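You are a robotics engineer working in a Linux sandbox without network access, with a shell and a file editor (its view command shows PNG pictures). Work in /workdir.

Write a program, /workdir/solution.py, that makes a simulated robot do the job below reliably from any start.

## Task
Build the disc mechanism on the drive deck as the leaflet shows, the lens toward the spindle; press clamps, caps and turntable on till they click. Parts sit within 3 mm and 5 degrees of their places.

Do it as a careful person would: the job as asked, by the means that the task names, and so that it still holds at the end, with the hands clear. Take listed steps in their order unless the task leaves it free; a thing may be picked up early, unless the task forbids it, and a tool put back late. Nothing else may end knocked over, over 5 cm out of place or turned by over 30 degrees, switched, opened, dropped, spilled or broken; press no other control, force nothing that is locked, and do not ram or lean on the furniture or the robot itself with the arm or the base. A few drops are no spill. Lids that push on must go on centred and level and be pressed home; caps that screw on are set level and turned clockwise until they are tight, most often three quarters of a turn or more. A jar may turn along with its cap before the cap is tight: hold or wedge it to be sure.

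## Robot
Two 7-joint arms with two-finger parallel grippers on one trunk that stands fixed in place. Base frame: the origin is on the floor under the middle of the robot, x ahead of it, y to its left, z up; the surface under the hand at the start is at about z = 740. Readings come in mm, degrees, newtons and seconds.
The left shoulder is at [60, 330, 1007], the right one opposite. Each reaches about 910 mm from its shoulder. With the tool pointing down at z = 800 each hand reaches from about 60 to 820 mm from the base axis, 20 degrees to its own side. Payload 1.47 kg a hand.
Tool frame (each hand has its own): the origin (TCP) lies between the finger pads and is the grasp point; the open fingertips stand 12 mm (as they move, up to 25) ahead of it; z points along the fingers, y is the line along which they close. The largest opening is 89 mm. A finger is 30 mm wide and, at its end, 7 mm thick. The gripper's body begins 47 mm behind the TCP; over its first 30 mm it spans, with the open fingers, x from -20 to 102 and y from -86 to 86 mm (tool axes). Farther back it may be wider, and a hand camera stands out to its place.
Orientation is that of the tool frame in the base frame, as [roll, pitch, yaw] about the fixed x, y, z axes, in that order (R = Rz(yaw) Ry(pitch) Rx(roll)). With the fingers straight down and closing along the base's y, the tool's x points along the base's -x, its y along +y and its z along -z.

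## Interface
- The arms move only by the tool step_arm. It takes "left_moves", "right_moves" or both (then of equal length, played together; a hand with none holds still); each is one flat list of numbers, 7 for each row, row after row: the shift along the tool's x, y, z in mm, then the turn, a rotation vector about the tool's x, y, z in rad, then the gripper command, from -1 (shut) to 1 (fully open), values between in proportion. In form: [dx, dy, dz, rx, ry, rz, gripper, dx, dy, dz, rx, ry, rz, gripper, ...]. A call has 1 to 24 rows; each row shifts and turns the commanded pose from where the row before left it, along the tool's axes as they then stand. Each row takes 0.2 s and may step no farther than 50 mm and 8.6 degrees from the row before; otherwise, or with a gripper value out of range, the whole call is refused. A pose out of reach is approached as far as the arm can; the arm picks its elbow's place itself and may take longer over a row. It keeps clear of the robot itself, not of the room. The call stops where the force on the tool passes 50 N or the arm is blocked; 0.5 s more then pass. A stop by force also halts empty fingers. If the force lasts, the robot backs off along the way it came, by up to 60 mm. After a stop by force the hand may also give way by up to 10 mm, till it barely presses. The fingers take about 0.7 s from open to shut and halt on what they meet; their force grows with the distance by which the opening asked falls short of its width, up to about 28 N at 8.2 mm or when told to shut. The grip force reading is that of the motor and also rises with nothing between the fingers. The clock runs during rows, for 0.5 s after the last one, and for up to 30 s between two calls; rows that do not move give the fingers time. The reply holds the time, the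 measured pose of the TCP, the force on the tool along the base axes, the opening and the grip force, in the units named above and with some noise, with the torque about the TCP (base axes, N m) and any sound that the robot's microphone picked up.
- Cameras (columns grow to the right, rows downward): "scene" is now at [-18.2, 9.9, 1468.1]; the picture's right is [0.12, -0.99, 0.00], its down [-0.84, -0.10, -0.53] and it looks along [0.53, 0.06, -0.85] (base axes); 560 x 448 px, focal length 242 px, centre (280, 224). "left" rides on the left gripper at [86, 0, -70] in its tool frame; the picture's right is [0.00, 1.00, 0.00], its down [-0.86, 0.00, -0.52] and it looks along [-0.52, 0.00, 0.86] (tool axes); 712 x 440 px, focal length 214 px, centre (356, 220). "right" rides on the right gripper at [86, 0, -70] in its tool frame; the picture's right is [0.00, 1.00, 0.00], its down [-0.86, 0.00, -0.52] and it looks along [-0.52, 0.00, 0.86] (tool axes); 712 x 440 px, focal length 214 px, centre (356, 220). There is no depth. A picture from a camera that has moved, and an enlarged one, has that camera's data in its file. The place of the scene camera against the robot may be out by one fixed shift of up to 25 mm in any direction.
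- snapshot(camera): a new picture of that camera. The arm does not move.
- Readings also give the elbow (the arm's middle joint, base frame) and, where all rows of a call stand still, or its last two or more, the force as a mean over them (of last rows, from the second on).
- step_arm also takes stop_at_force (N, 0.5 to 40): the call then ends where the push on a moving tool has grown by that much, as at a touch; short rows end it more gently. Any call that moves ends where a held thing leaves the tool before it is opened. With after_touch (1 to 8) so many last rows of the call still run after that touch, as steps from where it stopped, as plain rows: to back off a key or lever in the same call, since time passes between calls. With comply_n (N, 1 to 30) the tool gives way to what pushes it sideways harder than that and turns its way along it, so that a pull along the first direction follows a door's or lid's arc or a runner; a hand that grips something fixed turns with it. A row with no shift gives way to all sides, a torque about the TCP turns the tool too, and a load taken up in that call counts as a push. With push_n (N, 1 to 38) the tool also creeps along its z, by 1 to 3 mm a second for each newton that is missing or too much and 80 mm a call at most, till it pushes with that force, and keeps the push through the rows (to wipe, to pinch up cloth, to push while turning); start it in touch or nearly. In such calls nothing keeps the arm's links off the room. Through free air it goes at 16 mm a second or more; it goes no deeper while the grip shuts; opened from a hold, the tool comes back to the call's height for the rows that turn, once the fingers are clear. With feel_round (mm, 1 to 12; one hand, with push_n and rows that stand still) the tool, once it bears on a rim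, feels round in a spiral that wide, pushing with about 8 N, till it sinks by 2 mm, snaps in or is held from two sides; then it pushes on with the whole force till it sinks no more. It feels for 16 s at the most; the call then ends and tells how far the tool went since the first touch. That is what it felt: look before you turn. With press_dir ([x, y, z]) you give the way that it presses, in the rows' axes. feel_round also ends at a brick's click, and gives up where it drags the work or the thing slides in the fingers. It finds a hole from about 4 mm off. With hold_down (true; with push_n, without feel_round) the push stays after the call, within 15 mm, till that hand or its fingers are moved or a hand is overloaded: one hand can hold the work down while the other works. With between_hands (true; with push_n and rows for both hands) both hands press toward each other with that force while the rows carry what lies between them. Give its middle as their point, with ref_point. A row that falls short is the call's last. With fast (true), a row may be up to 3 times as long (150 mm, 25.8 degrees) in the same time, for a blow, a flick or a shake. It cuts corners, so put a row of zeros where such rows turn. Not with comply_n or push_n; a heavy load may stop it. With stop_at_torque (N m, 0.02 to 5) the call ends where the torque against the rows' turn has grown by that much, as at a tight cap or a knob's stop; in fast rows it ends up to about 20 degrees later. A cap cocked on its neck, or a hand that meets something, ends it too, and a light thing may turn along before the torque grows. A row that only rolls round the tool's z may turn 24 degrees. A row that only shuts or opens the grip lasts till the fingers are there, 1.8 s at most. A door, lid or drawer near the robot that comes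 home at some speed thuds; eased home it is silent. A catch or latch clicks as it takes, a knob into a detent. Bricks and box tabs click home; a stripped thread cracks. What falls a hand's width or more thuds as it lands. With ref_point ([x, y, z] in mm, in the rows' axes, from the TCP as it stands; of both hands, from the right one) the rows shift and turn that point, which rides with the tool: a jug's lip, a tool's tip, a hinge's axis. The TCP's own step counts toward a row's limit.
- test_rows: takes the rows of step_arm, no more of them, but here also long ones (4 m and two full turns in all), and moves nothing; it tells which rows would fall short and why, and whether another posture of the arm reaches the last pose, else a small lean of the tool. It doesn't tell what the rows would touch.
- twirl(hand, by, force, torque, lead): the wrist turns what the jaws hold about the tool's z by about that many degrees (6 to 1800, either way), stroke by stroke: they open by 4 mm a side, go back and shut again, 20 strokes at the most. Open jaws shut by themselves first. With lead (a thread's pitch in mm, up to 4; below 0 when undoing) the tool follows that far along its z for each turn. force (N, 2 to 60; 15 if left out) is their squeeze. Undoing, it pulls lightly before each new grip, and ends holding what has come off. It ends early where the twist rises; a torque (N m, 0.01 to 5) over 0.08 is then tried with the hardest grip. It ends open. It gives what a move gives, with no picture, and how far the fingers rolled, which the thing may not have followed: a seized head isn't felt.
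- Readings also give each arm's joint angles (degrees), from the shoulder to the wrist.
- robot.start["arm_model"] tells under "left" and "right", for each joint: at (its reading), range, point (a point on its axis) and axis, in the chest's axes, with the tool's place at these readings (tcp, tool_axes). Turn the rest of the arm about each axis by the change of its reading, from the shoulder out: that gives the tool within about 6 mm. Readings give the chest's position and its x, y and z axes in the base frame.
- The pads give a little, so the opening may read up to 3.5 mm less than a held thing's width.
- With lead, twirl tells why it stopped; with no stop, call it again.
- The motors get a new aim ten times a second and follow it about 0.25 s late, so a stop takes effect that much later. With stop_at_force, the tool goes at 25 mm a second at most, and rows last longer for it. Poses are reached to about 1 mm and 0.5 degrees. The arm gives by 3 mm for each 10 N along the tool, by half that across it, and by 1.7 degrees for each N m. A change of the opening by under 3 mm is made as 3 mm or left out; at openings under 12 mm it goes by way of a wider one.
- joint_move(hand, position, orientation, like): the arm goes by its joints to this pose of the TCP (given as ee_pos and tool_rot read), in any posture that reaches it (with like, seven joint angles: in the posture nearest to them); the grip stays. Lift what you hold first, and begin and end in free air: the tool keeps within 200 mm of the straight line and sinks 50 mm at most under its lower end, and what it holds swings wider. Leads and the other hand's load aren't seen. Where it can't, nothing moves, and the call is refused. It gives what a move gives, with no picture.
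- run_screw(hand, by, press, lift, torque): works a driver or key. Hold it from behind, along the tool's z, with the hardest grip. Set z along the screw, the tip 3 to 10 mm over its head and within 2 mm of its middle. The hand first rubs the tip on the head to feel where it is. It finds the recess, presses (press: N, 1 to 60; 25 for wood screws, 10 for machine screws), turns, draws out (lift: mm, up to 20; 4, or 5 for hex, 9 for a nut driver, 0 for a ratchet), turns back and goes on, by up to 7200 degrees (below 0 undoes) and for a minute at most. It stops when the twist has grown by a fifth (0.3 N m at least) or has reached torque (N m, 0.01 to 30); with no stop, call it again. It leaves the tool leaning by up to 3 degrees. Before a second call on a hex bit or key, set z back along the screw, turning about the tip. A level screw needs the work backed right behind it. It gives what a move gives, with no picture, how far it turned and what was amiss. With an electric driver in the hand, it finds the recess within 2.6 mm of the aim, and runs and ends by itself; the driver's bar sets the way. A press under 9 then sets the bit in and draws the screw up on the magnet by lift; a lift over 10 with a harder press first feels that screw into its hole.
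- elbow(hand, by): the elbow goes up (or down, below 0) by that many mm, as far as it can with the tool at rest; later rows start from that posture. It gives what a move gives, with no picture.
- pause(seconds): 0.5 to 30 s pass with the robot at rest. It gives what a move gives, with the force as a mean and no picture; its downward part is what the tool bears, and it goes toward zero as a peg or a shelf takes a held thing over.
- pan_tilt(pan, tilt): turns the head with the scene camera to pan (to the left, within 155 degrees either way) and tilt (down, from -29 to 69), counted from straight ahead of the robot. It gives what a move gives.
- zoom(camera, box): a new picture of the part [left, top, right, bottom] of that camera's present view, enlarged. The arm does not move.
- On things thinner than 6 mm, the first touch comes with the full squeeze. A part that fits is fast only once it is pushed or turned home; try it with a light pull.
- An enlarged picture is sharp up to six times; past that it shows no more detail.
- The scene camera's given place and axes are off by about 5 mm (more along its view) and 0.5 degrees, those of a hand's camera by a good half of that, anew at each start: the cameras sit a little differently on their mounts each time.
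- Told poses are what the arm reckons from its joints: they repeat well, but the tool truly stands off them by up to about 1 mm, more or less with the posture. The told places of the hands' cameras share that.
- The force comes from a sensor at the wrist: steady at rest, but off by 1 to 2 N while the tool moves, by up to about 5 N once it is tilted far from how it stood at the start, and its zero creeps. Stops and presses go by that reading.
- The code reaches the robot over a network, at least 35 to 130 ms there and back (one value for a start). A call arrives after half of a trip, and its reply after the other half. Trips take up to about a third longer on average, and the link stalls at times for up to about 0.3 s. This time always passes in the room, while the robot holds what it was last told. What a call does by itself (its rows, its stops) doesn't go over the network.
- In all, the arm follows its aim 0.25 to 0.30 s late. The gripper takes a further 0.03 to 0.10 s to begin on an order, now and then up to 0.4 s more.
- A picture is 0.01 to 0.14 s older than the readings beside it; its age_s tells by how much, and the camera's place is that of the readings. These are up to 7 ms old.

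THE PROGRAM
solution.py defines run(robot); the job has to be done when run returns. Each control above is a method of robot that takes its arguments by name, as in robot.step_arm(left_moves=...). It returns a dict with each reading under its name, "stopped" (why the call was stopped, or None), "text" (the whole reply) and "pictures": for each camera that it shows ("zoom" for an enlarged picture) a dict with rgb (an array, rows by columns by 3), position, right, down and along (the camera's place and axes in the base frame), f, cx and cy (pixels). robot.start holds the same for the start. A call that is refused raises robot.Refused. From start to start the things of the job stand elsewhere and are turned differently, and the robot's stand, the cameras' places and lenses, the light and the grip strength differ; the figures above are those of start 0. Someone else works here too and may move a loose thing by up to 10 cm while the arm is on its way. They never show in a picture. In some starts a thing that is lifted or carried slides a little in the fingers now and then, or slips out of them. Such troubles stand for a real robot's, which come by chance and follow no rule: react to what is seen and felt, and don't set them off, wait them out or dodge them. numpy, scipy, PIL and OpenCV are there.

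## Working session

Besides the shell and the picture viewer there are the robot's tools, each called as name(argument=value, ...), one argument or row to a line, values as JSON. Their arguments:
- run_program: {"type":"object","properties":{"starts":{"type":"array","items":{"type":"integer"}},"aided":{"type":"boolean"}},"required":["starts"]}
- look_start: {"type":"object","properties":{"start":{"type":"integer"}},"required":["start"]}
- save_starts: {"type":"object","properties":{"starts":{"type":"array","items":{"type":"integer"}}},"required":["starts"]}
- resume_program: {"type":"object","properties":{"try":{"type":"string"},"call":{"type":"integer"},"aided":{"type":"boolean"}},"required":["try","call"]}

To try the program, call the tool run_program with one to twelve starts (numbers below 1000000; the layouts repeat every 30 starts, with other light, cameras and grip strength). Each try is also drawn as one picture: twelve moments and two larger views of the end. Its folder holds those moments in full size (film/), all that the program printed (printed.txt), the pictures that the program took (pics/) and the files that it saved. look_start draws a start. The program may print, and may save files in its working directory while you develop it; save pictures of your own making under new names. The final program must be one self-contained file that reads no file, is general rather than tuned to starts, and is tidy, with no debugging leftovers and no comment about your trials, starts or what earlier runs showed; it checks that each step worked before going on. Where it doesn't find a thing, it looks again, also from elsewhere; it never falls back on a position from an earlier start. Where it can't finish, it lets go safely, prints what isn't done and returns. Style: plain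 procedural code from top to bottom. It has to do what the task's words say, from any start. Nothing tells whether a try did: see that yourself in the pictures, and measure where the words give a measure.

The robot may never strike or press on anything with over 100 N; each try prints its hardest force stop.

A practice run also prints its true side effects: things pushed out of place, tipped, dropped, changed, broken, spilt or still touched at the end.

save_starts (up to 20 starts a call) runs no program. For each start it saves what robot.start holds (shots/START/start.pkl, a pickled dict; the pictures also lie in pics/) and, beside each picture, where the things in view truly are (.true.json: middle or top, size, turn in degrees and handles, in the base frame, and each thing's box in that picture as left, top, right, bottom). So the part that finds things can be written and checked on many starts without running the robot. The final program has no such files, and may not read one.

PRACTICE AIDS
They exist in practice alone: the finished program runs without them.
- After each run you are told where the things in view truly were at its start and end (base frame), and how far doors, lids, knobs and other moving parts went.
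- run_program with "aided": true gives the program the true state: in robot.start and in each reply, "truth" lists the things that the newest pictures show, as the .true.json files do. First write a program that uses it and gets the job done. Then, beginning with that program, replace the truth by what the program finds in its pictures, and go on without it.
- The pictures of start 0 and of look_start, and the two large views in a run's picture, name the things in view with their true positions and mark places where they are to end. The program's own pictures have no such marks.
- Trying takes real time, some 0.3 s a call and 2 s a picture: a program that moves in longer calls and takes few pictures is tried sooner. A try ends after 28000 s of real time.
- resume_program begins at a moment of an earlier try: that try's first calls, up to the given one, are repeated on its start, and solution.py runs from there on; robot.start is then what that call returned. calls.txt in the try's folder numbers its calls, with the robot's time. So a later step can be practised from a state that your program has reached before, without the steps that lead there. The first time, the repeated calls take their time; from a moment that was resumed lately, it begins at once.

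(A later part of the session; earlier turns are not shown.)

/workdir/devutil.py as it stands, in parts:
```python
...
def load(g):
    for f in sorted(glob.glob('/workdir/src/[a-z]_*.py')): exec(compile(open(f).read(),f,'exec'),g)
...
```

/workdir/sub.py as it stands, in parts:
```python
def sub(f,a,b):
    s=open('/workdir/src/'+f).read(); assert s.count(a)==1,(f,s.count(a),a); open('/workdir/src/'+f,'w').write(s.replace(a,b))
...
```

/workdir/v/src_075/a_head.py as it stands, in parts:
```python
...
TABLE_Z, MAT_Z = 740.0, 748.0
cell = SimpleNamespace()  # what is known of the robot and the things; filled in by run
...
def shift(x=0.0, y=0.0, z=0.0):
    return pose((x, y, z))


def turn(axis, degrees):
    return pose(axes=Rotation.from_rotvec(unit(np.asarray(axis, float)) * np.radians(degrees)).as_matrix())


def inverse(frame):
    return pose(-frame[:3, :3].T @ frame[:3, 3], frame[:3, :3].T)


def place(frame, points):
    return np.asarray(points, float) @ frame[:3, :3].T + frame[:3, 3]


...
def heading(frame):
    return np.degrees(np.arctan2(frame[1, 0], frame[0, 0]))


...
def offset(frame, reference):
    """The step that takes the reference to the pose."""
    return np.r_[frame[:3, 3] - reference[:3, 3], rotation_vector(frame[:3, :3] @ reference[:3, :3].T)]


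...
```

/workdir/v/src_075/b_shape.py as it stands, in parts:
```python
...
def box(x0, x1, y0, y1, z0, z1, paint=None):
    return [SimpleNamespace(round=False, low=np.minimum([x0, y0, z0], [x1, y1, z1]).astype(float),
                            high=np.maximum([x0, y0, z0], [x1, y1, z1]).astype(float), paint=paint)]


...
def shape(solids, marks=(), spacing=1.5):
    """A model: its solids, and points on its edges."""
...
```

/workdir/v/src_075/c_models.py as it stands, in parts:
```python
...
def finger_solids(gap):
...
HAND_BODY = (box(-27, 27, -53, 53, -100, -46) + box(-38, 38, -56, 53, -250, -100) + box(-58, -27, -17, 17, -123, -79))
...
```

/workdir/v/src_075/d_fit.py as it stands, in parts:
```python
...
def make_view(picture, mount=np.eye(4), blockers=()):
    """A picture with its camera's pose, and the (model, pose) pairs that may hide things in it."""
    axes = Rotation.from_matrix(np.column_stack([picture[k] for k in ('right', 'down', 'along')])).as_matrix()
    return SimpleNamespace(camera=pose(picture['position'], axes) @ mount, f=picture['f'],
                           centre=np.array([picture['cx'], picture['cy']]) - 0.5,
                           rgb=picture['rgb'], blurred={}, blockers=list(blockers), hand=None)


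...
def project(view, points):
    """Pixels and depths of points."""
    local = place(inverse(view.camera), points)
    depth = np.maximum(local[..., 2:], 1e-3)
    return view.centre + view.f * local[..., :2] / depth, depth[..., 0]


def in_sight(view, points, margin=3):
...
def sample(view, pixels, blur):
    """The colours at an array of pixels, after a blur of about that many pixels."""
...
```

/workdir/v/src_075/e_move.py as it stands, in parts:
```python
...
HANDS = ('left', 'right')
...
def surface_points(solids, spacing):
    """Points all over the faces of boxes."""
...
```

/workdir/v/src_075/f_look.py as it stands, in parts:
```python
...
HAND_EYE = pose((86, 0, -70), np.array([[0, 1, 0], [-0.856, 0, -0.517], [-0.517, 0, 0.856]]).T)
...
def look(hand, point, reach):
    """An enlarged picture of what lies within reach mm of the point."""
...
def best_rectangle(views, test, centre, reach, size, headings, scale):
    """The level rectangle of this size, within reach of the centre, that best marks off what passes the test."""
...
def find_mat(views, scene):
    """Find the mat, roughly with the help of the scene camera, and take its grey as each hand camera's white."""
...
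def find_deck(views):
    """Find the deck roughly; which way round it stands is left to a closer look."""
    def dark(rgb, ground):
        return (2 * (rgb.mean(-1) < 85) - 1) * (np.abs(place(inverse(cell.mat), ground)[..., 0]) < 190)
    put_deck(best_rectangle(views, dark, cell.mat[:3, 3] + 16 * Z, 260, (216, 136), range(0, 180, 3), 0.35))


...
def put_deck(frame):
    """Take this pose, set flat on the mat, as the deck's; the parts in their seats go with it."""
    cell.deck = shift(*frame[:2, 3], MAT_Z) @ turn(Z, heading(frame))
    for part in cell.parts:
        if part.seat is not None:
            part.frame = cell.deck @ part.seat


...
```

```bash
cd /workdir; awk '{printf "%s:%s:%s ", $1, $2, substr($4,1,2)}' runs/075_start248/calls.txt; echo; ls runs/075_start248/pics/*.png | xargs -n1 basename | tr '\n' ' '; sed -n 1,200p src/f_look.py
```

```text
1:1.1:pa 2:1.2:sn 3:1.3:sn 4:1.4:sn 5:7.6:jo 6:9.9:jo 7:11.0:pa 8:11.1:sn 9:11.2:sn 10:23.3:jo 11:28.6:jo 12:29.6:pa 13:29.7:zo 14:32.5:zo 15:32.6:zo 16:35.5:jo 17:36.6:pa 18:36.7:zo 19:39.0:zo 20:39.1:zo 21:42.8:jo 22:44.0:pa 23:44.0:zo 24:46.7:zo 25:46.8:zo 26:49.7:jo 27:50.8:pa 28:50.9:zo 29:53.5:zo 30:53.6:zo 31:54.8:st 32:56.9:jo 33:58.5:jo 34:63.5:jo 35:64.6:pa 36:64.7:zo 37:67.2:zo 38:67.3:zo 39:70.3:jo 40:71.4:pa 41:71.5:zo 42:74.2:zo 43:74.3:zo 44:77.4:jo 45:78.5:pa 46:78.6:zo 47:81.2:zo 48:81.3:zo 49:84.3:jo 50:85.4:pa 51:85.5:zo 52:88.2:zo 53:88.3:zo 54:89.5:st 55:92.0:jo 56:94.1:jo 57:95.2:pa 58:95.3:sn 59:95.4:sn 60:110.8:jo 61:112.3:jo 62:113.4:pa 63:113.5:sn 64:113.6:sn 65:133.9:jo 66:135.4:jo 
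000_left.png 000_right.png 000_scene.png 002_left.png 003_right.png 004_scene.png 009_left.png 010_right.png 016_zoom.png 017_zoom.png 018_zoom.png 022_zoom.png 023_zoom.png 024_zoom.png 028_zoom.png 029_zoom.png 030_zoom.png 034_zoom.png 035_zoom.png 036_zoom.png 044_zoom.png 045_zoom.png 046_zoom.png 050_zoom.png 051_zoom.png 052_zoom.png 056_zoom.png 057_zoom.png 058_zoom.png 062_zoom.png 063_zoom.png 064_zoom.png 071_left.png 072_right.png 077_left.png 078_right.png # ---------------------------------------------------------------- looking

HAND_EYE = pose((86, 0, -70), np.array([[0, 1, 0], [-0.856, 0, -0.517], [-0.517, 0, 0.856]]).T)
PICTURE, FOCAL = np.array([712, 440]), 214


def hand_view(hand, picture):
    arm = cell.arms[hand]
    own = shape(finger_solids(finger_gap(hand) - 1) + HAND_BODY[:2], (), 20)
    view = make_view(picture, arm.mount, [(own, tool_pose(hand))])
    view.hand, view.tool = hand, tool_pose(hand)
    return view


def look(hand, point, reach):
    """An enlarged picture of what lies within reach mm of the point."""
    local = place(inverse(tool_pose(hand) @ HAND_EYE), point)
    depth = max(local[2], 20)
    half = np.clip(reach * FOCAL * np.linalg.norm(local) / depth ** 2, 37, 219) * PICTURE / PICTURE[1]
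    centre = np.clip(PICTURE / 2 + FOCAL * local[:2] / depth, half, PICTURE - half)
    corners = [int(round(value)) for value in (*(centre - half), *(centre + half))]
    return hand_view(hand, cell.robot.zoom(camera=hand, box=corners)['pictures']['zoom'])


def from_above(view, point, reach, scale):
    """The view as if the camera looked straight down: a square round the point, with scale pixels a mm."""
    half = int(reach * scale)
    eye = view.camera[:3, 3]
    level = SimpleNamespace(camera=pose(eye, np.diag([1.0, -1, -1])), f=scale * (eye[2] - point[2]), blurred={},
                            centre=half - scale * (point - eye)[:2] * [1, -1], blockers=[], hand=view.hand)
    ticks = np.arange(-half, half + 1) / scale
    ground = point + np.stack(np.meshgrid(ticks, -ticks, [0]), -1)[:, :, 0]
    level.rgb = sample(view, project(view, ground)[0], 0.4 * view.f / np.linalg.norm(point - eye) / scale)
    coarse = ground[::4, ::4]
    seen = in_sight(view, coarse.reshape(-1, 3)).reshape(coarse.shape[:2])
    level.seen = np.kron(ndimage.minimum_filter(seen, 3), np.ones((4, 4)))[:len(ticks), :len(ticks)] > 0
    return level


def charted(view, point, reach, scale=1.0, haze=25, deck_borders=()):
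    """The view from above, with maps of each paint and of its edges in twelve directions.

    The mat's borders and those given of the deck are left out, and haze weakens the edges among dark things.
    """
    level = from_above(view, point, reach, scale)
    smooth = cv2.GaussianBlur(level.rgb, (0, 0), 0.5)
    dx, dy = cv2.Sobel(smooth, -1, 1, 0) / 4, cv2.Sobel(smooth, -1, 0, 1) / 4
    xx, xy, yy = (dx * dx).sum(2), (dx * dy).sum(2), (dy * dy).sum(2)
    across = 0.5 * np.arctan2(2 * xy, xx - yy)
    contrast = (xx + yy) / (smooth.mean(2) + haze) ** 2
    strength = level.seen * contrast / (contrast + 0.15 ** 2)
    for frame, (a, b, width) in [*product([cell.mat], MAT_BORDERS), *product([cell.deck], deck_borders)]:
        ends = project(level, place(frame, [a, b]))[0]
        border = cv2.line(np.zeros_like(across), *ends.round().astype(int).tolist(), 1, int(width * scale))
        strength *= 1 - border * (np.cos(across - np.arctan2(*(ends[1] - ends[0])[::-1])) ** 2 < 0.07)
    level.edges = np.array([cv2.GaussianBlur(strength * (np.sin(across - direction) ** 8 - 0.27) / 0.73, (0, 0), 0.6)
                            for direction in np.radians(range(0, 180, 15), dtype=np.float32)])
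    telling = np.array([{'steel': 0.15, 'white': 0.6}.get(paint, 1) for paint in PAINTS], np.float32)
    level.paints = level.seen * paint_maps(level.rgb, cell.arms[view.hand].white) * telling[:, None, None]
    return level


def paint_maps(rgb, white):
    """For each paint, how well the colours match it, from -1 to 1."""
    light = np.log((rgb + 8) / (white + 8)).astype(np.float32)
    tones = (light[..., 0] - light[..., 1], light[..., 1] - light[..., 2], light.max(-1))
    maps = []
    for ranges in PAINTS.values():
        outside = [np.maximum(low - tone, tone - high) / soft
                   for tone, (low, high), soft in zip(tones, ranges, (0.03, 0.04, 0.1))]
        maps.append(1 - np.clip(np.max(outside, axis=0), 0, 2))
    return np.array(maps)


def painted_points(model, eye):
    """Points evenly all over what the eye sees of the model's paint, and which paint each shows."""
    across = aligning(Z, unit(model.middle - eye))[:3, :2]
    grid = np.mgrid[-1:1:15j, -1:1:15j].reshape(2, -1).T
    rays = model.middle - eye + model.radius * grid @ across.T
    hits = cast(model, eye, rays)
    paints = model.paints[hits.argmin(1)]
    met = np.isfinite(hits.min(1)) & (paints >= 0)
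    return eye + rays[met] * hits.min(1)[met, None], paints[met]


def summed(maps, layers, pixels, half):
    """The sum of the maps at the pixels, each in its layer, for every shift of them by up to half."""
    corners = np.round(pixels).astype(int) - half
    inside = ((corners >= 0) & (corners < len(maps[0]) - 2 * half)).all(1)
    windows = np.lib.stride_tricks.sliding_window_view(maps, (2 * half + 1, 2 * half + 1), (1, 2))
    return windows[layers[inside], corners[inside, 1], corners[inside, 0]].sum(0)


def slide(levels, model, frame, reach):
    """Slide the model over the charted views by up to reach mm. Gives the best score and its pose."""
    scale = np.mean([level.f / project(level, place(frame, model.middle))[1] for level in levels])
    half, score = int(reach * scale), 0
    for level in levels:
        eye = place(inverse(frame), level.camera[:3, 3])
        edges = visible_edges(model, eye)
        pixels = project(level, place(frame, edges[:, :3]))[0]
        along = project(level, place(frame, edges[:, :3] + edges[:, 3:]))[0] - pixels
        directions = np.round(np.degrees(np.arctan2(along[:, 1], along[:, 0])) / 15).astype(int) % 12
        apart = np.unique(pixels // 2.5 @ [1, 4096], return_index=True)[1]
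        evidence = summed(level.edges, directions[apart], pixels[apart], half)
        if model is SHAPES['rail']:  # a line that runs on past both ends is something else
            onward = np.diff(project(level, place(frame, [-15 * Z, 15 * Z]))[0], axis=0)
            ends = [(side, apart[side * edges[apart, 2] > 12]) for side in (-1, 1)]
            past = [summed(level.edges, directions[end], pixels[end] + side * onward, half) for side, end in ends]
            evidence -= 2.5 * ndimage.maximum_filter(np.maximum(*past), 4).clip(0)
        points, paints = painted_points(model, eye)
        colour = summed(level.paints, paints, project(level, place(frame, points))[0], half)
        score = score + evidence / np.sqrt(len(apart)) + 0.4 * colour / np.sqrt(max(len(paints), 1))
    row, column = np.unravel_index(score.argmax(), score.shape)
    return score.max() / len(levels), shift((column - half) / scale, (half - row) / scale) @ frame


def best_slide(levels, model, frames, reach):
    return max((slide(levels, model, frame, reach) for frame in frames), key=lambda found: found[0])


def best_rectangle(views, test, centre, reach, size, headings, scale):
    """The level rectangle of this size, within reach of the centre, that best marks off what passes the test."""
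    evidence = 0
    for view in views:
        level = from_above(view, centre, reach + max(size) / 2, scale)
        ticks = (np.arange(len(level.rgb)) - len(level.rgb) // 2) / scale
        ground = centre + np.stack(np.meshgrid(ticks, -ticks, [0]), -1)[:, :, 0]
        evidence = evidence + (level.seen * test(level.rgb, ground)).astype(np.float32)
    half = int((np.hypot(*size) / 2 + 20) * scale)
    ticks = np.arange(-half, half + 1) / scale
    grid = np.stack(np.meshgrid(ticks, -ticks, [0]), -1)[:, :, 0]
    found = []
    for degrees in headings:
        outside = (np.abs(place(turn(Z, -degrees), grid)[..., :2]) - np.array(size) / 2).max(2)
        kernel = np.where(outside < 0, 1, np.where(outside < 16, -1, 0)).astype(np.float32)
        score = cv2.filter2D(evidence, -1, kernel, borderType=cv2.BORDER_CONSTANT)
        score[np.linalg.norm(ground - centre, axis=2) > reach] = -np.inf
        found.append((score.max(), degrees, ground.reshape(-1, 3)[score.argmax()]))
    _, degrees, position = max(found, key=lambda entry: entry[0])
    return pose(position) @ turn(Z, degrees)


def greyish(rgb, brighter_than):
    return (np.ptp(rgb, axis=-1) < 0.27 * rgb.max(-1)) & (rgb.mean(-1) > brighter_than)


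def lying_flat(frame, slack=30.0):
    """What is known of a thing that lies on the table at about this pose."""
    return frame, firmness((slack, slack, 0.02), (0.005, 0.005, 10))


def find_mat(views, scene):
    """Find the mat, roughly with the help of the scene camera, and take its grey as each hand camera's white."""
    frame = best_rectangle(views + [scene], lambda rgb, _: 2 * greyish(rgb, 80) - 1, np.array([500, 0, MAT_Z]), 260,
                           (320, 760), range(-30, 31), 0.25)
    cell.mat, support = fit(views, MAT_TOP, frame, FROM_AFAR, lying_flat(frame))
    points = place(cell.mat, surface_points(box(-140, 140, -360, 360, 0, 0.1), 10))
    for hand in HANDS:
        colours = np.vstack([sample(view, project(view, points[in_sight(view, points)])[0][None], 1)[0]
                             for view in views if view.hand == hand])
        cell.arms[hand].white = np.median(colours[greyish(colours, 80)], axis=0)
    return support > 0.3


def paper_only(view):
    """The view with the mat hidden, bright for paper and print and dark for the yellow table and wall."""
    tint = (cv2.blur(view.rgb, (3, 3)) + 8.0) / (cell.arms[view.hand].white + 8)
    paper = np.interp(tint[..., 2] / tint[..., 0], (0.6, 0.85), (100, 200))
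    result = hiding(view, [(MAT_BLOCK, cell.mat)])
    result.rgb, result.blurred = np.dstack([paper] * 3), {}
    return result


def fit_leaflet(views, frame):
    cell.leaflet = fit([paper_only(view) for view in views], LEAFLET, frame, FROM_AFAR, lying_flat(frame, 5))[0]


def find_leaflet(views):
    """Find the sheet that leans behind the mat by its outline."""
    frames = [cell.mat @ shift(x, y, -3) @ turn(Z, degrees) @ turn(Y, LEAFLET_LEAN)
              for x, y, degrees in product(range(174, 240, 8), range(-200, 220, 10), range(-12, 13, 2))]
    rings = [LEAFLET.middle + size * (LEAFLET.points[::3] - LEAFLET.middle) for size in (0.95, 1.05)]
    points, scores = np.array([place(frame, rings) for frame in frames]), 0
    for view in map(paper_only, views):
        seen = np.array([in_sight(view, both.reshape(-1, 3)).reshape(2, -1).all(0) for both in points])
        paper = sample(view, project(view, points)[0], 1)[..., 0]
        scores = scores + (seen * (paper[:, 0] - paper[:, 1])).sum(1)
    fit_leaflet(views, frames[scores.argmax()])


def find_deck(views):
    """Find the deck roughly; which way round it stands is left to a closer look."""
    def dark(rgb, ground):
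        return (2 * (rgb.mean(-1) < 85) - 1) * (np.abs(place(inverse(cell.mat), ground)[..., 0]) < 190)
    put_deck(best_rectangle(views, dark, cell.mat[:3, 3] + 16 * Z, 260, (216, 136), range(0, 180, 3), 0.35))


def viewpoints(hand, point, height, back):
    """Reachable poses, from all sides, with the camera this high over the point and this far back from it."""
```

View /workdir/runs/075_start248/film.png

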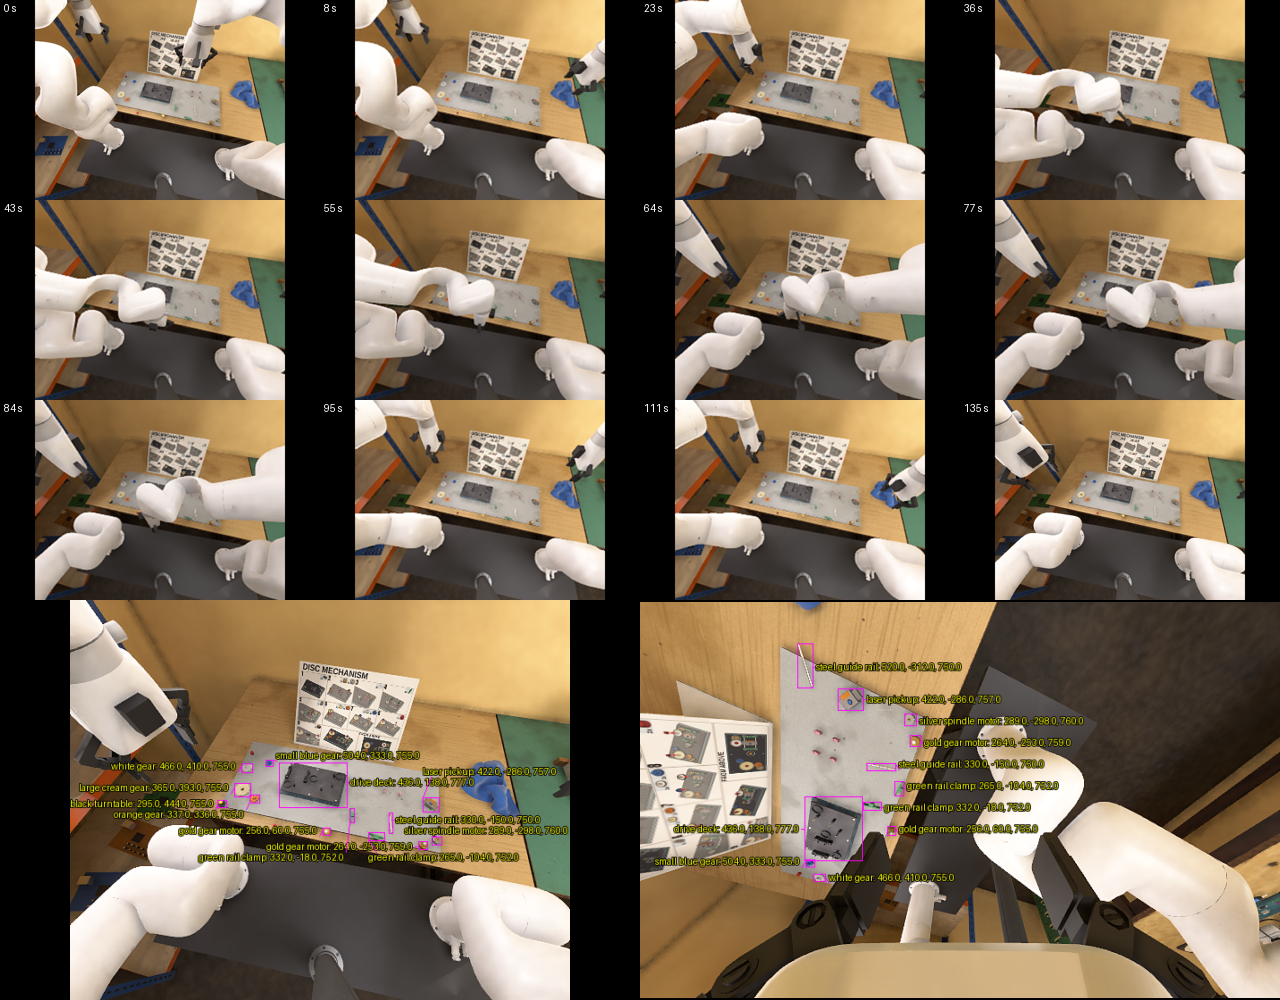

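```bash
cd /workdir && export OMP_NUM_THREADS=1 OPENBLAS_NUM_THREADS=1 && sed -n 200,260p src/f_look.py; grep -n -A12 "^def make_view" src/d_fit.py; grep -n "^def " devutil.py; grep -n "MAT_TOP\|^FROM_AFAR" src/c_models.py src/d_fit.py; cat runs/075_start248/pics/009_left.json | cut -c1-600; python3 mont.py pics/m248.png 3 0.6 runs/075_start248/pics/00[2349]_*.png runs/075_start248/pics/010_right.png runs/075_start248/pics/071_left.png; ls -d runs/*/pics/004_scene.png | wc -l
```

```text
    """Reachable poses, from all sides, with the camera this high over the point and this far back from it."""
    poses = [pose(point) @ turn(Z, degrees) @ shift(86 - back, 0, height - 70) @ DOWN for degrees in range(0, 360, 30)]
    return [tool for tool in poses if within_reach(hand, tool)]


def deck_in_views(views, frame, reaches=(2, 1.5, 1, 0.7, 0.5, 0.3, 0.2, 0.15)):
    """The deck's pose as these views of one hand show it, and how well they bear it out."""
    covers = [(SHAPES[part.kind], part.frame) for part in cell.parts if part.frame is not None]
    return fit([hiding(view, covers) for view in views], DECK, frame, reaches, (frame, firmness(4, 0.7)))


def refine_mount(hand):
    """Work out how the camera sits on the hand from all its sightings of the deck."""
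    arm = cell.arms[hand]

    def misfit(values):
        mount = nudged(np.eye(4), values[:6])
        errors = [values[:6] / np.r_[[3.0] * 3, [0.006] * 3]]
        for camera, seen in arm.sightings:
            deck = nudged(cell.deck, np.r_[values[6:8], 0, 0, 0, values[8]])
            errors.append(offset(camera @ mount @ seen, deck) / np.r_[[0.4] * 3, [0.002] * 3])
        return np.concatenate(errors)

    values = least_squares(misfit, np.zeros(9), x_scale=np.r_[1, 1, 1, [0.003] * 3, 1, 1, 0.003], loss='soft_l1').x
    arm.mount = nudged(np.eye(4), values[:6])
    put_deck(nudged(cell.deck, np.r_[values[6:8], 0, 0, 0, values[8]]))


def put_deck(frame):
    """Take this pose, set flat on the mat, as the deck's; the parts in their seats go with it."""
    cell.deck = shift(*frame[:2, 3], MAT_Z) @ turn(Z, heading(frame))
    for part in cell.parts:
        if part.seat is not None:
            part.frame = cell.deck @ part.seat


def study_deck(hand):
    """Look at the deck from several sides, to place it exactly and to calibrate the hand's camera."""
    arm = cell.arms[hand]
    middle = place(cell.deck, 20 * Z)
    stations = viewpoints(hand, middle, 190, 60)
    stations.sort(key=lambda tool: posture(hand, tool)[6])
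    arm.sightings = []
    for index in sorted(set(np.linspace(0, len(stations) - 1, min(4, len(stations))).round().astype(int))):
        if not travel(hand, stations[index]):
            continue
        hold_still()
        level = charted(look(hand, middle, 150), middle, 190, 0.8)
        turns = range(-1, 2) if arm.sightings else [*range(-6, 7), *range(174, 187)]
        guesses = [raised(cell.deck @ turn(Z, degrees), z) for degrees in turns for z in range(-9, 10, 3)]
        rough = best_slide([level], DECK, guesses, 30)[1]
        views = [look(hand, place(rough, [x, 0, 25]), 75) for x in (-55, 55)]
        frame, support = deck_in_views(views, rough)
        note('deck', hand, support, offset(frame, cell.deck), offset(frame, rough))
        if support > 0.5:
            put_deck(frame)
            arm.sightings.append((views[0].camera @ inverse(arm.mount), inverse(views[0].camera) @ frame))
            refine_mount(hand)
    return len(arm.sightings) >= 2


6:def make_view(picture, mount=np.eye(4), blockers=()):
7-    """A picture with its camera's pose, and the (model, pose) pairs that may hide things in it."""
8-    axes = Rotation.from_matrix(np.column_stack([picture[k] for k in ('right', 'down', 'along')])).as_matrix()
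9-    return SimpleNamespace(camera=pose(picture['position'], axes) @ mount, f=picture['f'],
10-                           centre=np.array([picture['cx'], picture['cy']]) - 0.5,
11-                           rgb=picture['rgb'], blurred={}, blockers=list(blockers), hand=None)
12-
13-
14-def hiding(view, items):
15-    """The view with more things that hide what lies behind them."""
16-    return SimpleNamespace(**{**vars(view), 'blockers': view.blockers + list(items)})
17-
18-
2:def loadpic(f):
6:def source():
8:def load(g):
11:def overlay(view,items,gain=1.0,reach=None,crop=None,size=None):
24:def sheet(ims,cols,out='v/a.png',labels=None):
31:def edge_report(model,pairs,reaches=(1.,.6,.4,.25,.2),minq=.35):
55:def alledges(m,eye): return np.vstack([m.edges,outline(m,eye)])
56:def param_fit(build,P,groups,reaches=(1.,.8,.6,.5,.4,.3,.25,.2,.15,.15),fixed=(),soft=1.0):
81:def note(*a): pass
82:def keep(*a,**k): pass
83:def restore(f):
90:def rundir(n): return glob.glob('/workdir/runs/%03d_*'%n)[0]
91:def kept(n,i): return restore(glob.glob(rundir(n)+'/keep/%03d_*'%i)[0])
92:def rdir(n,s=None): return glob.glob('/workdir/runs/%03d_start%s'%(n,'*' if s is None else s))[0]
93:def keeps(n,s=None,tag='*'): return sorted(glob.glob(rdir(n,s)+'/keep/*_%s.pkl'%tag))
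94:def K(n,s,i): return restore(glob.glob(rdir(n,s)+'/keep/%03d_*'%i)[0])
95:def ray(v,px,frame=np.eye(4)):
97:def tri(rays):
103:def tiles(s,n=None):
110:def surveyed(n,s):
src/c_models.py:108:MAT_TOP = shape(box(-160, 160, -380, 380, -0.2, 0), (), 8)
src/d_fit.py:3:FROM_AFAR, FROM_NEAR = (10, 8, 6, 4, 3, 2, 2), (1.4, 1, 0.7, 0.5, 0.3)  # how far each round of a fit seeks its edges
{"position": [375.9, 415.4, 1117.7], "right": [0.9848, -0.1739, 0.0012], "down": [-0.1495, -0.8432, 0.5164], "along": [-0.0888, -0.5087, -0.8563], "f": 213.7, "cx": 356.0, "cy": 220.0, "age_s": 0.033}
100
```

View /workdir/pics/m248.png

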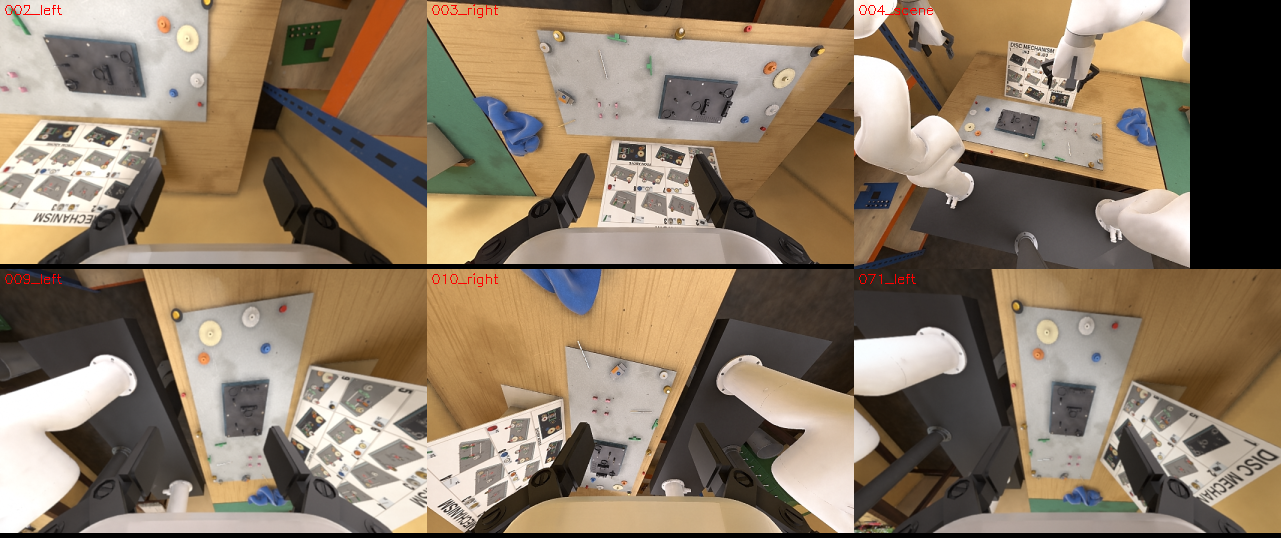

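```bash
cd /workdir && export OMP_NUM_THREADS=1 OPENBLAS_NUM_THREADS=1 && sed -n 1,10p devutil.py; cat truth.py; cat > q23.py <<'EOF'
from devutil import *
import json,sys,time
DECKS={0:(452,-7,-176),1:(535,37,-11),2:(577,49,100),3:(490,187,5),4:(482,95,-3),5:(611,-72,-94),6:(476,24,-3),7:(526,37,96),8:(436,138,85),9:(512,1,1),
10:(466,-49,49),11:(623,-13,-26),12:(403,24,108),13:(545,-86,157),14:(493,68,168),15:(583,-28,16),16:(424,-32,-156),17:(584,-41,-168),18:(569,-58,79),19:(463,-85,83),
20:(517,28,-88),21:(521,-37,-99),22:(492,31,-95),23:(522,-54,-101),24:(560,-107,113),25:(615,-54,-88),26:(605,42,172),27:(639,105,89),28:(557,-14,-19),29:(438,28,-82)}
OWN=shape(finger_solids(88)+HAND_BODY[:2],(),20)
def pic(f):
    j=json.load(open(f[:-4]+'.json')); j['rgb']=cv2.imread(f)[:,:,::-1].copy(); v=make_view(j)
    if 'scene' not in f:
        v.hand='left' if 'left' in f else 'right'; v.blockers=[(OWN,v.camera@inverse(HAND_EYE))]
    return v
def overview(d):
    fs=sorted(f for f in glob.glob(d+'/pics/*.png') if ('left' in f or 'right' in f) and '/000_' not in f)
    cell.arms={h:SimpleNamespace(white=np.ones(3)) for h in HANDS}; cell.parts=[]
    x,y,a=DECKS[int(d.split('start')[1])%30]
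    return [pic(f) for f in fs],pic(d+'/pics/004_scene.png'),shift(x,y,MAT_Z)@turn(Z,a)
def greys(views,true):
    pts=place(true,surface_points(box(-95,95,-55,55,19.9,20),8)); out=[]
    for v in views:
        s=in_sight(v,pts)
        out.append(round(float(np.median(sample(v,project(v,pts[s])[0][None],1)[0].mean(-1)))) if s.sum()>40 else 0)
    return out
if __name__=='__main__':
    ds=sorted(os.path.dirname(os.path.dirname(f)) for f in glob.glob('runs/*/pics/004_scene.png'))[::-1]
    seen=set(); res={}
    for d in ds[int(sys.argv[1])::2]:
        views,scene,true=overview(d)
        if len(views)<4 or d.split('start')[1] in seen: continue
        seen.add(d.split('start')[1]); views=views[:4]
        ok=find_mat(views,scene); find_deck(views); e=offset(cell.deck,true)
        res[d]=(cell.mat,{h:cell.arms[h].white for h in HANDS})
        g=greys(views,true); w=[cell.arms[v.hand].white.mean() for v in views]
        print(d[5:],ok,'err %.0f %.0f'%(np.linalg.norm(e[:2]),(heading(cell.deck)-heading(true)+90)%180-90),g,np.round(w[:2]),np.round(np.array(g)/w,2),(inverse(cell.mat)@true)[:2,3].round(),flush=True)
    pickle.dump(res,open('v/ov%s.pkl'%sys.argv[1],'wb'))
EOF
(timeout 400 python3 q23.py 0 > o1.txt 2>&1 & timeout 400 python3 q23.py 1 > o2.txt 2>&1; wait); sort -r o1.txt o2.txt | head -30; cat o1.txt o2.txt | wc -l
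```

```text
import json,glob,cv2,numpy as np,pickle,sys,os,time,types
def loadpic(f):
    d=json.load(open(f[:-4]+'.json'))
    d={k:(np.array(v) if isinstance(v,list) else v) for k,v in d.items()}
    d['rgb']=cv2.imread(f)[...,::-1].copy(); return d
def source():
    return ''.join(open(f).read() for f in sorted(glob.glob('/workdir/src/[a-z]_*.py')))
def load(g):
    for f in sorted(glob.glob('/workdir/src/[a-z]_*.py')): exec(compile(open(f).read(),f,'exec'),g)
load(globals())
import json,glob,numpy as np
def things(s):
    out=[]
    for c in ['right','left','scene']:
        for t in json.load(open(f'/workdir/shots/{s}/pics/000_{c}.true.json'))['things']:
            if not any(o['name']==t['name'] and o['centre']==t['centre'] for o in out): out.append(t)
    return out
if __name__=='__main__':
    import sys
    for s in range(int(sys.argv[1]),int(sys.argv[2])):
        T=things(s)
        d=[t for t in T if t['name']=='drive deck'][0]
        print(s,len(T),'deck',d['centre'],d['yaw'],d['size'], '| odd:',[(t['name'],t['tilt'],t['foot_top_z']) for t in T if t['tilt']>1 or (t['foot_top_z'][0] not in (748,740))])
075_start249 True err 1 2 [57, 63, 65, 71] [155. 161.] [0.37 0.39 0.42 0.44] [23. 37.]
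075_start248 True err 271 2 [91, 97, 88, 114] [197. 177.] [0.46 0.55 0.45 0.64] [ 4. 79.]
075_start247 True err 5 0 [59, 61, 74, 76] [170. 163.] [0.35 0.37 0.43 0.47] [ 33. -14.]
075_start246 True err 4 0 [58, 73, 66, 85] [158. 178.] [0.37 0.41 0.42 0.48] [ 47. -37.]
075_start245 True err 11 1 [59, 63, 63, 79] [167. 170.] [0.35 0.37 0.38 0.47] [25.  1.]
075_start244 True err 6 0 [57, 82, 70, 97] [156. 171.] [0.36 0.48 0.45 0.57] [12. 33.]
075_start243 True err 9 7 [74, 79, 77, 105] [187. 171.] [0.4  0.46 0.41 0.61] [19. 46.]
075_start242 True err 5 -1 [65, 57, 71, 64] [180. 149.] [0.36 0.38 0.39 0.43] [98. 14.]
075_start241 True err 5 2 [62, 60, 62, 73] [162. 159.] [0.38 0.38 0.38 0.46] [-36.  27.]
075_start240 True err 6 2 [66, 70, 70, 81] [182. 154.] [0.36 0.46 0.39 0.53] [ -8. -61.]
071_start201 True err 4 0 [52, 69, 55, 73] [147. 167.] [0.35 0.41 0.37 0.44] [26.  1.]
070_start209 True err 5 1 [71, 66, 71, 72] [158. 167.] [0.45 0.39 0.45 0.43] [-89.  -1.]
070_start208 True err 4 1 [59, 56, 64, 57] [168. 131.] [0.35 0.43 0.38 0.43] [28. 42.]
070_start207 True err 7 4 [41, 58, 47, 71] [126. 163.] [0.33 0.36 0.37 0.43] [90. -8.]
070_start206 True err 9 -1 [66, 94, 74, 112] [188. 193.] [0.35 0.49 0.39 0.58] [-5. -8.]
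070_start205 True err 10 1 [71, 71, 77, 106] [189. 184.] [0.38 0.39 0.41 0.58] [27.  1.]
070_start204 True err 6 -2 [65, 64, 0, 91] [180. 174.] [0.36 0.37 0.   0.52] [37.  3.]
070_start203 True err 7 -1 [70, 62, 62, 65] [176. 155.] [0.4  0.4  0.35 0.42] [25.  3.]
070_start202 True err 6 2 [73, 72, 69, 77] [168. 149.] [0.44 0.48 0.41 0.52] [25.  2.]
070_start201 True err 4 0 [52, 69, 54, 73] [147. 168.] [0.35 0.41 0.37 0.44] [26.  1.]
070_start200 True err 4 1 [60, 84, 72, 81] [164. 170.] [0.37 0.49 0.44 0.48] [24. -0.]
069_start229 True err 7 1 [64, 71, 62, 74] [174. 161.] [0.37 0.44 0.36 0.46] [-40.  19.]
069_start228 True err 7 -1 [53, 58, 54, 59] [143. 153.] [0.37 0.38 0.38 0.38] [-37.  -6.]
069_start227 True err 7 0 [57, 70, 63, 87] [157. 166.] [0.36 0.42 0.4  0.52] [15. 17.]
069_start226 True err 1 0 [72, 86, 62, 82] [170. 185.] [0.42 0.47 0.36 0.44] [-59.  25.]
069_start225 True err 4 -1 [66, 54, 65, 70] [193. 153.] [0.34 0.35 0.34 0.46] [ 65. -69.]
069_start224 True err 9 0 [67, 81, 70, 101] [173. 164.] [0.39 0.49 0.4  0.61] [-52. 119.]
069_start223 True err 10 -1 [59, 61, 47, 54] [146. 141.] [0.4  0.43 0.32 0.38] [50. 46.]
069_start222 True err 3 0 [72, 75, 74, 90] [175. 173.] [0.41 0.43 0.42 0.52] [-26.  -4.]
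069_start221 True err 4 -1 [58, 85, 60, 83] [153. 182.] [0.38 0.47 0.39 0.46] [35. 66.]
91
```

```bash
cd /workdir && export OMP_NUM_THREADS=1 OPENBLAS_NUM_THREADS=1; cat o1.txt o2.txt | awk '$2!="True" || $4>11 || $5>4 || $5<-4'; cat > q24.py <<'EOF'
from q23 import *
res=pickle.load(open('v/ov%s.pkl'%sys.argv[1],'rb')); out={}
for d,(mat,wh) in res.items():
    views,scene,true=overview(d); views=views[:4]; cell.mat=mat
    for h in HANDS: cell.arms[h].white=wh[h]
    for k in (0.55,0.6,0.65,0.7,0.75):
        limit=k*np.mean([cell.arms[hand].white for hand in HANDS])
        def dark(rgb, ground):
            return (2 * (rgb.mean(-1) < limit) - 1) * (np.abs(place(inverse(cell.mat), ground)[..., 0]) < 190)
        f=best_rectangle(views, dark, cell.mat[:3, 3] + 16 * Z, 260, (216, 136), range(0, 180, 3), 0.35)
        out.setdefault(k,[]).append((np.linalg.norm(offset(f,true)[:2]),abs((heading(f)-heading(true)+90)%180-90)))
for k,v in out.items(): v=np.array(v); print(k,len(v),'mean',v.mean(0).round(1),'worst mm',np.sort(v[:,0])[-3:].round(),'deg',np.sort(v[:,1])[-3:].round())
EOF
(timeout 500 python3 q24.py 0 > o3.txt 2>&1 & timeout 500 python3 q24.py 1 > o4.txt 2>&1; wait); cat o3.txt o4.txt; grep -nE "rgb" src/g_find.py src/d_fit.py | cut -c1-170
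```

```text
075_start243 True err 9 7 [74, 79, 77, 105] [187. 171.] [0.4  0.46 0.41 0.61] [19. 46.]
055_start413 True err 13 -1 [68, 94, 66, 87] [172. 175.] [0.4  0.54 0.38 0.5 ] [25.  1.]
075_start248 True err 271 2 [91, 97, 88, 114] [197. 177.] [0.46 0.55 0.45 0.64] [ 4. 79.]
047_start21 True err 16 0 [65, 92, 52, 91] [164. 174.] [0.4  0.53 0.32 0.52] [27. -0.]
046_start315 True err 20 -1 [56, 69, 66, 83] [167. 186.] [0.33 0.37 0.39 0.45] [ 67. -74.]
0.55 46 mean [5.8 1.2] worst mm [11. 11. 11.] deg [2. 4. 4.]
0.6 46 mean [5.6 1.2] worst mm [11. 11. 12.] deg [3. 4. 4.]
0.65 46 mean [6.1 1.2] worst mm [11. 12. 12.] deg [4. 4. 4.]
0.7 46 mean [6.5 1.3] worst mm [12. 13. 14.] deg [4. 4. 6.]
0.75 46 mean [7.8 1.6] worst mm [15. 15. 21.] deg [6. 7. 7.]
0.55 45 mean [6.2 1.1] worst mm [11. 11. 14.] deg [3. 4. 4.]
0.6 45 mean [6.2 1.1] worst mm [10. 11. 14.] deg [2. 4. 4.]
0.65 45 mean [6.8 1.3] worst mm [11. 11. 14.] deg [4. 4. 4.]
0.7 45 mean [7.6 1.4] worst mm [14. 14. 17.] deg [4. 5. 5.]
0.75 45 mean [10.7  2.2] worst mm [21. 21. 22.] deg [ 6. 10. 11.]
src/d_fit.py:11:                           rgb=picture['rgb'], blurred={}, blockers=list(blockers), hand=None)
src/d_fit.py:28:    size = np.array(view.rgb.shape[1::-1])
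src/d_fit.py:41:        view.blurred[level] = cv2.GaussianBlur(view.rgb.astype(np.float32), (0, 0), 2 ** (level / 2))
```

```bash
cd /workdir && export OMP_NUM_THREADS=1 OPENBLAS_NUM_THREADS=1 && python3 - <<'EOF'
from sub import sub
if 'mat_grey' not in open('src/f_look.py').read():
  sub('f_look.py','''    """Find the deck roughly; which way round it stands is left to a closer look."""
    def dark(rgb, ground):
        return (2 * (rgb.mean(-1) < 85) - 1) * (np.abs(place(inverse(cell.mat), ground)[..., 0]) < 190)
    put_deck(''','''    """Find the deck roughly, as much darker than the mat; which way round it stands is left to a closer look."""
    mat_grey = np.mean([cell.arms[hand].white for hand in HANDS])

    def dark(rgb, ground):
        return (2 * (rgb.mean(-1) < 0.6 * mat_grey) - 1) * (np.abs(place(inverse(cell.mat), ground)[..., 0]) < 190)

    put_deck(''')
EOF
python3 build.py final && python3 lint.py; python3 unused.py; rm -rf v/src_076; cp -r src v/src_076; cp solution.py v/final_076.py; diff v/final_075.py v/final_076.py
python3 - <<'EOF'
import glob,cv2,numpy as np,os
used={int(d.split('start')[1]) for d in glob.glob('runs/*_start*')}
R=[]
for d in glob.glob('shots/*'):
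    s=int(d.split('/')[1]); w=[]
    for h in ('left','right'):
        im=cv2.imread(f'{d}/pics/000_{h}.png')[:230].astype(float)
        g=(np.ptp(im,axis=-1)<.2*im.max(-1))&(im.mean(-1)>100); w.append(np.median(im[g].mean(-1)) if g.sum()>3000 else np.nan)
    if s not in used and np.isfinite(w).all(): R.append((np.mean(w),s,s%30,np.round(w)))
R.sort(key=lambda r:r[0]); print(len(R)); print([r[1:] for r in R[:6]]); print([r[1:] for r in R[-6:]])
EOF
```

```text
undefined {}
unused ['run']
longest 120 lines 2216
attrs never read {None}
1006c1006,1008
<     """Find the deck roughly; which way round it stands is left to a closer look."""
---
>     """Find the deck roughly, as much darker than the mat; which way round it stands is left to a closer look."""
>     mat_grey = np.mean([cell.arms[hand].white for hand in HANDS])
> 
1008c1010,1011
<         return (2 * (rgb.mean(-1) < 85) - 1) * (np.abs(place(inverse(cell.mat), ground)[..., 0]) < 190)
---
>         return (2 * (rgb.mean(-1) < 0.6 * mat_grey) - 1) * (np.abs(place(inverse(cell.mat), ground)[..., 0]) < 190)
> 
12
[(255, 15, array([146., 168.])), (158, 8, array([160., 155.])), (165, 15, array([165., 150.])), (128, 8, array([168., 150.])), (186, 6, array([160., 161.])), (180, 0, array([174., 150.]))]
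[(182, 2, array([166., 172.])), (150, 0, array([164., 176.])), (285, 15, array([180., 172.])), (156, 6, array([173., 180.])), (345, 15, array([171., 189.])), (195, 15, array([190., 180.]))]
```

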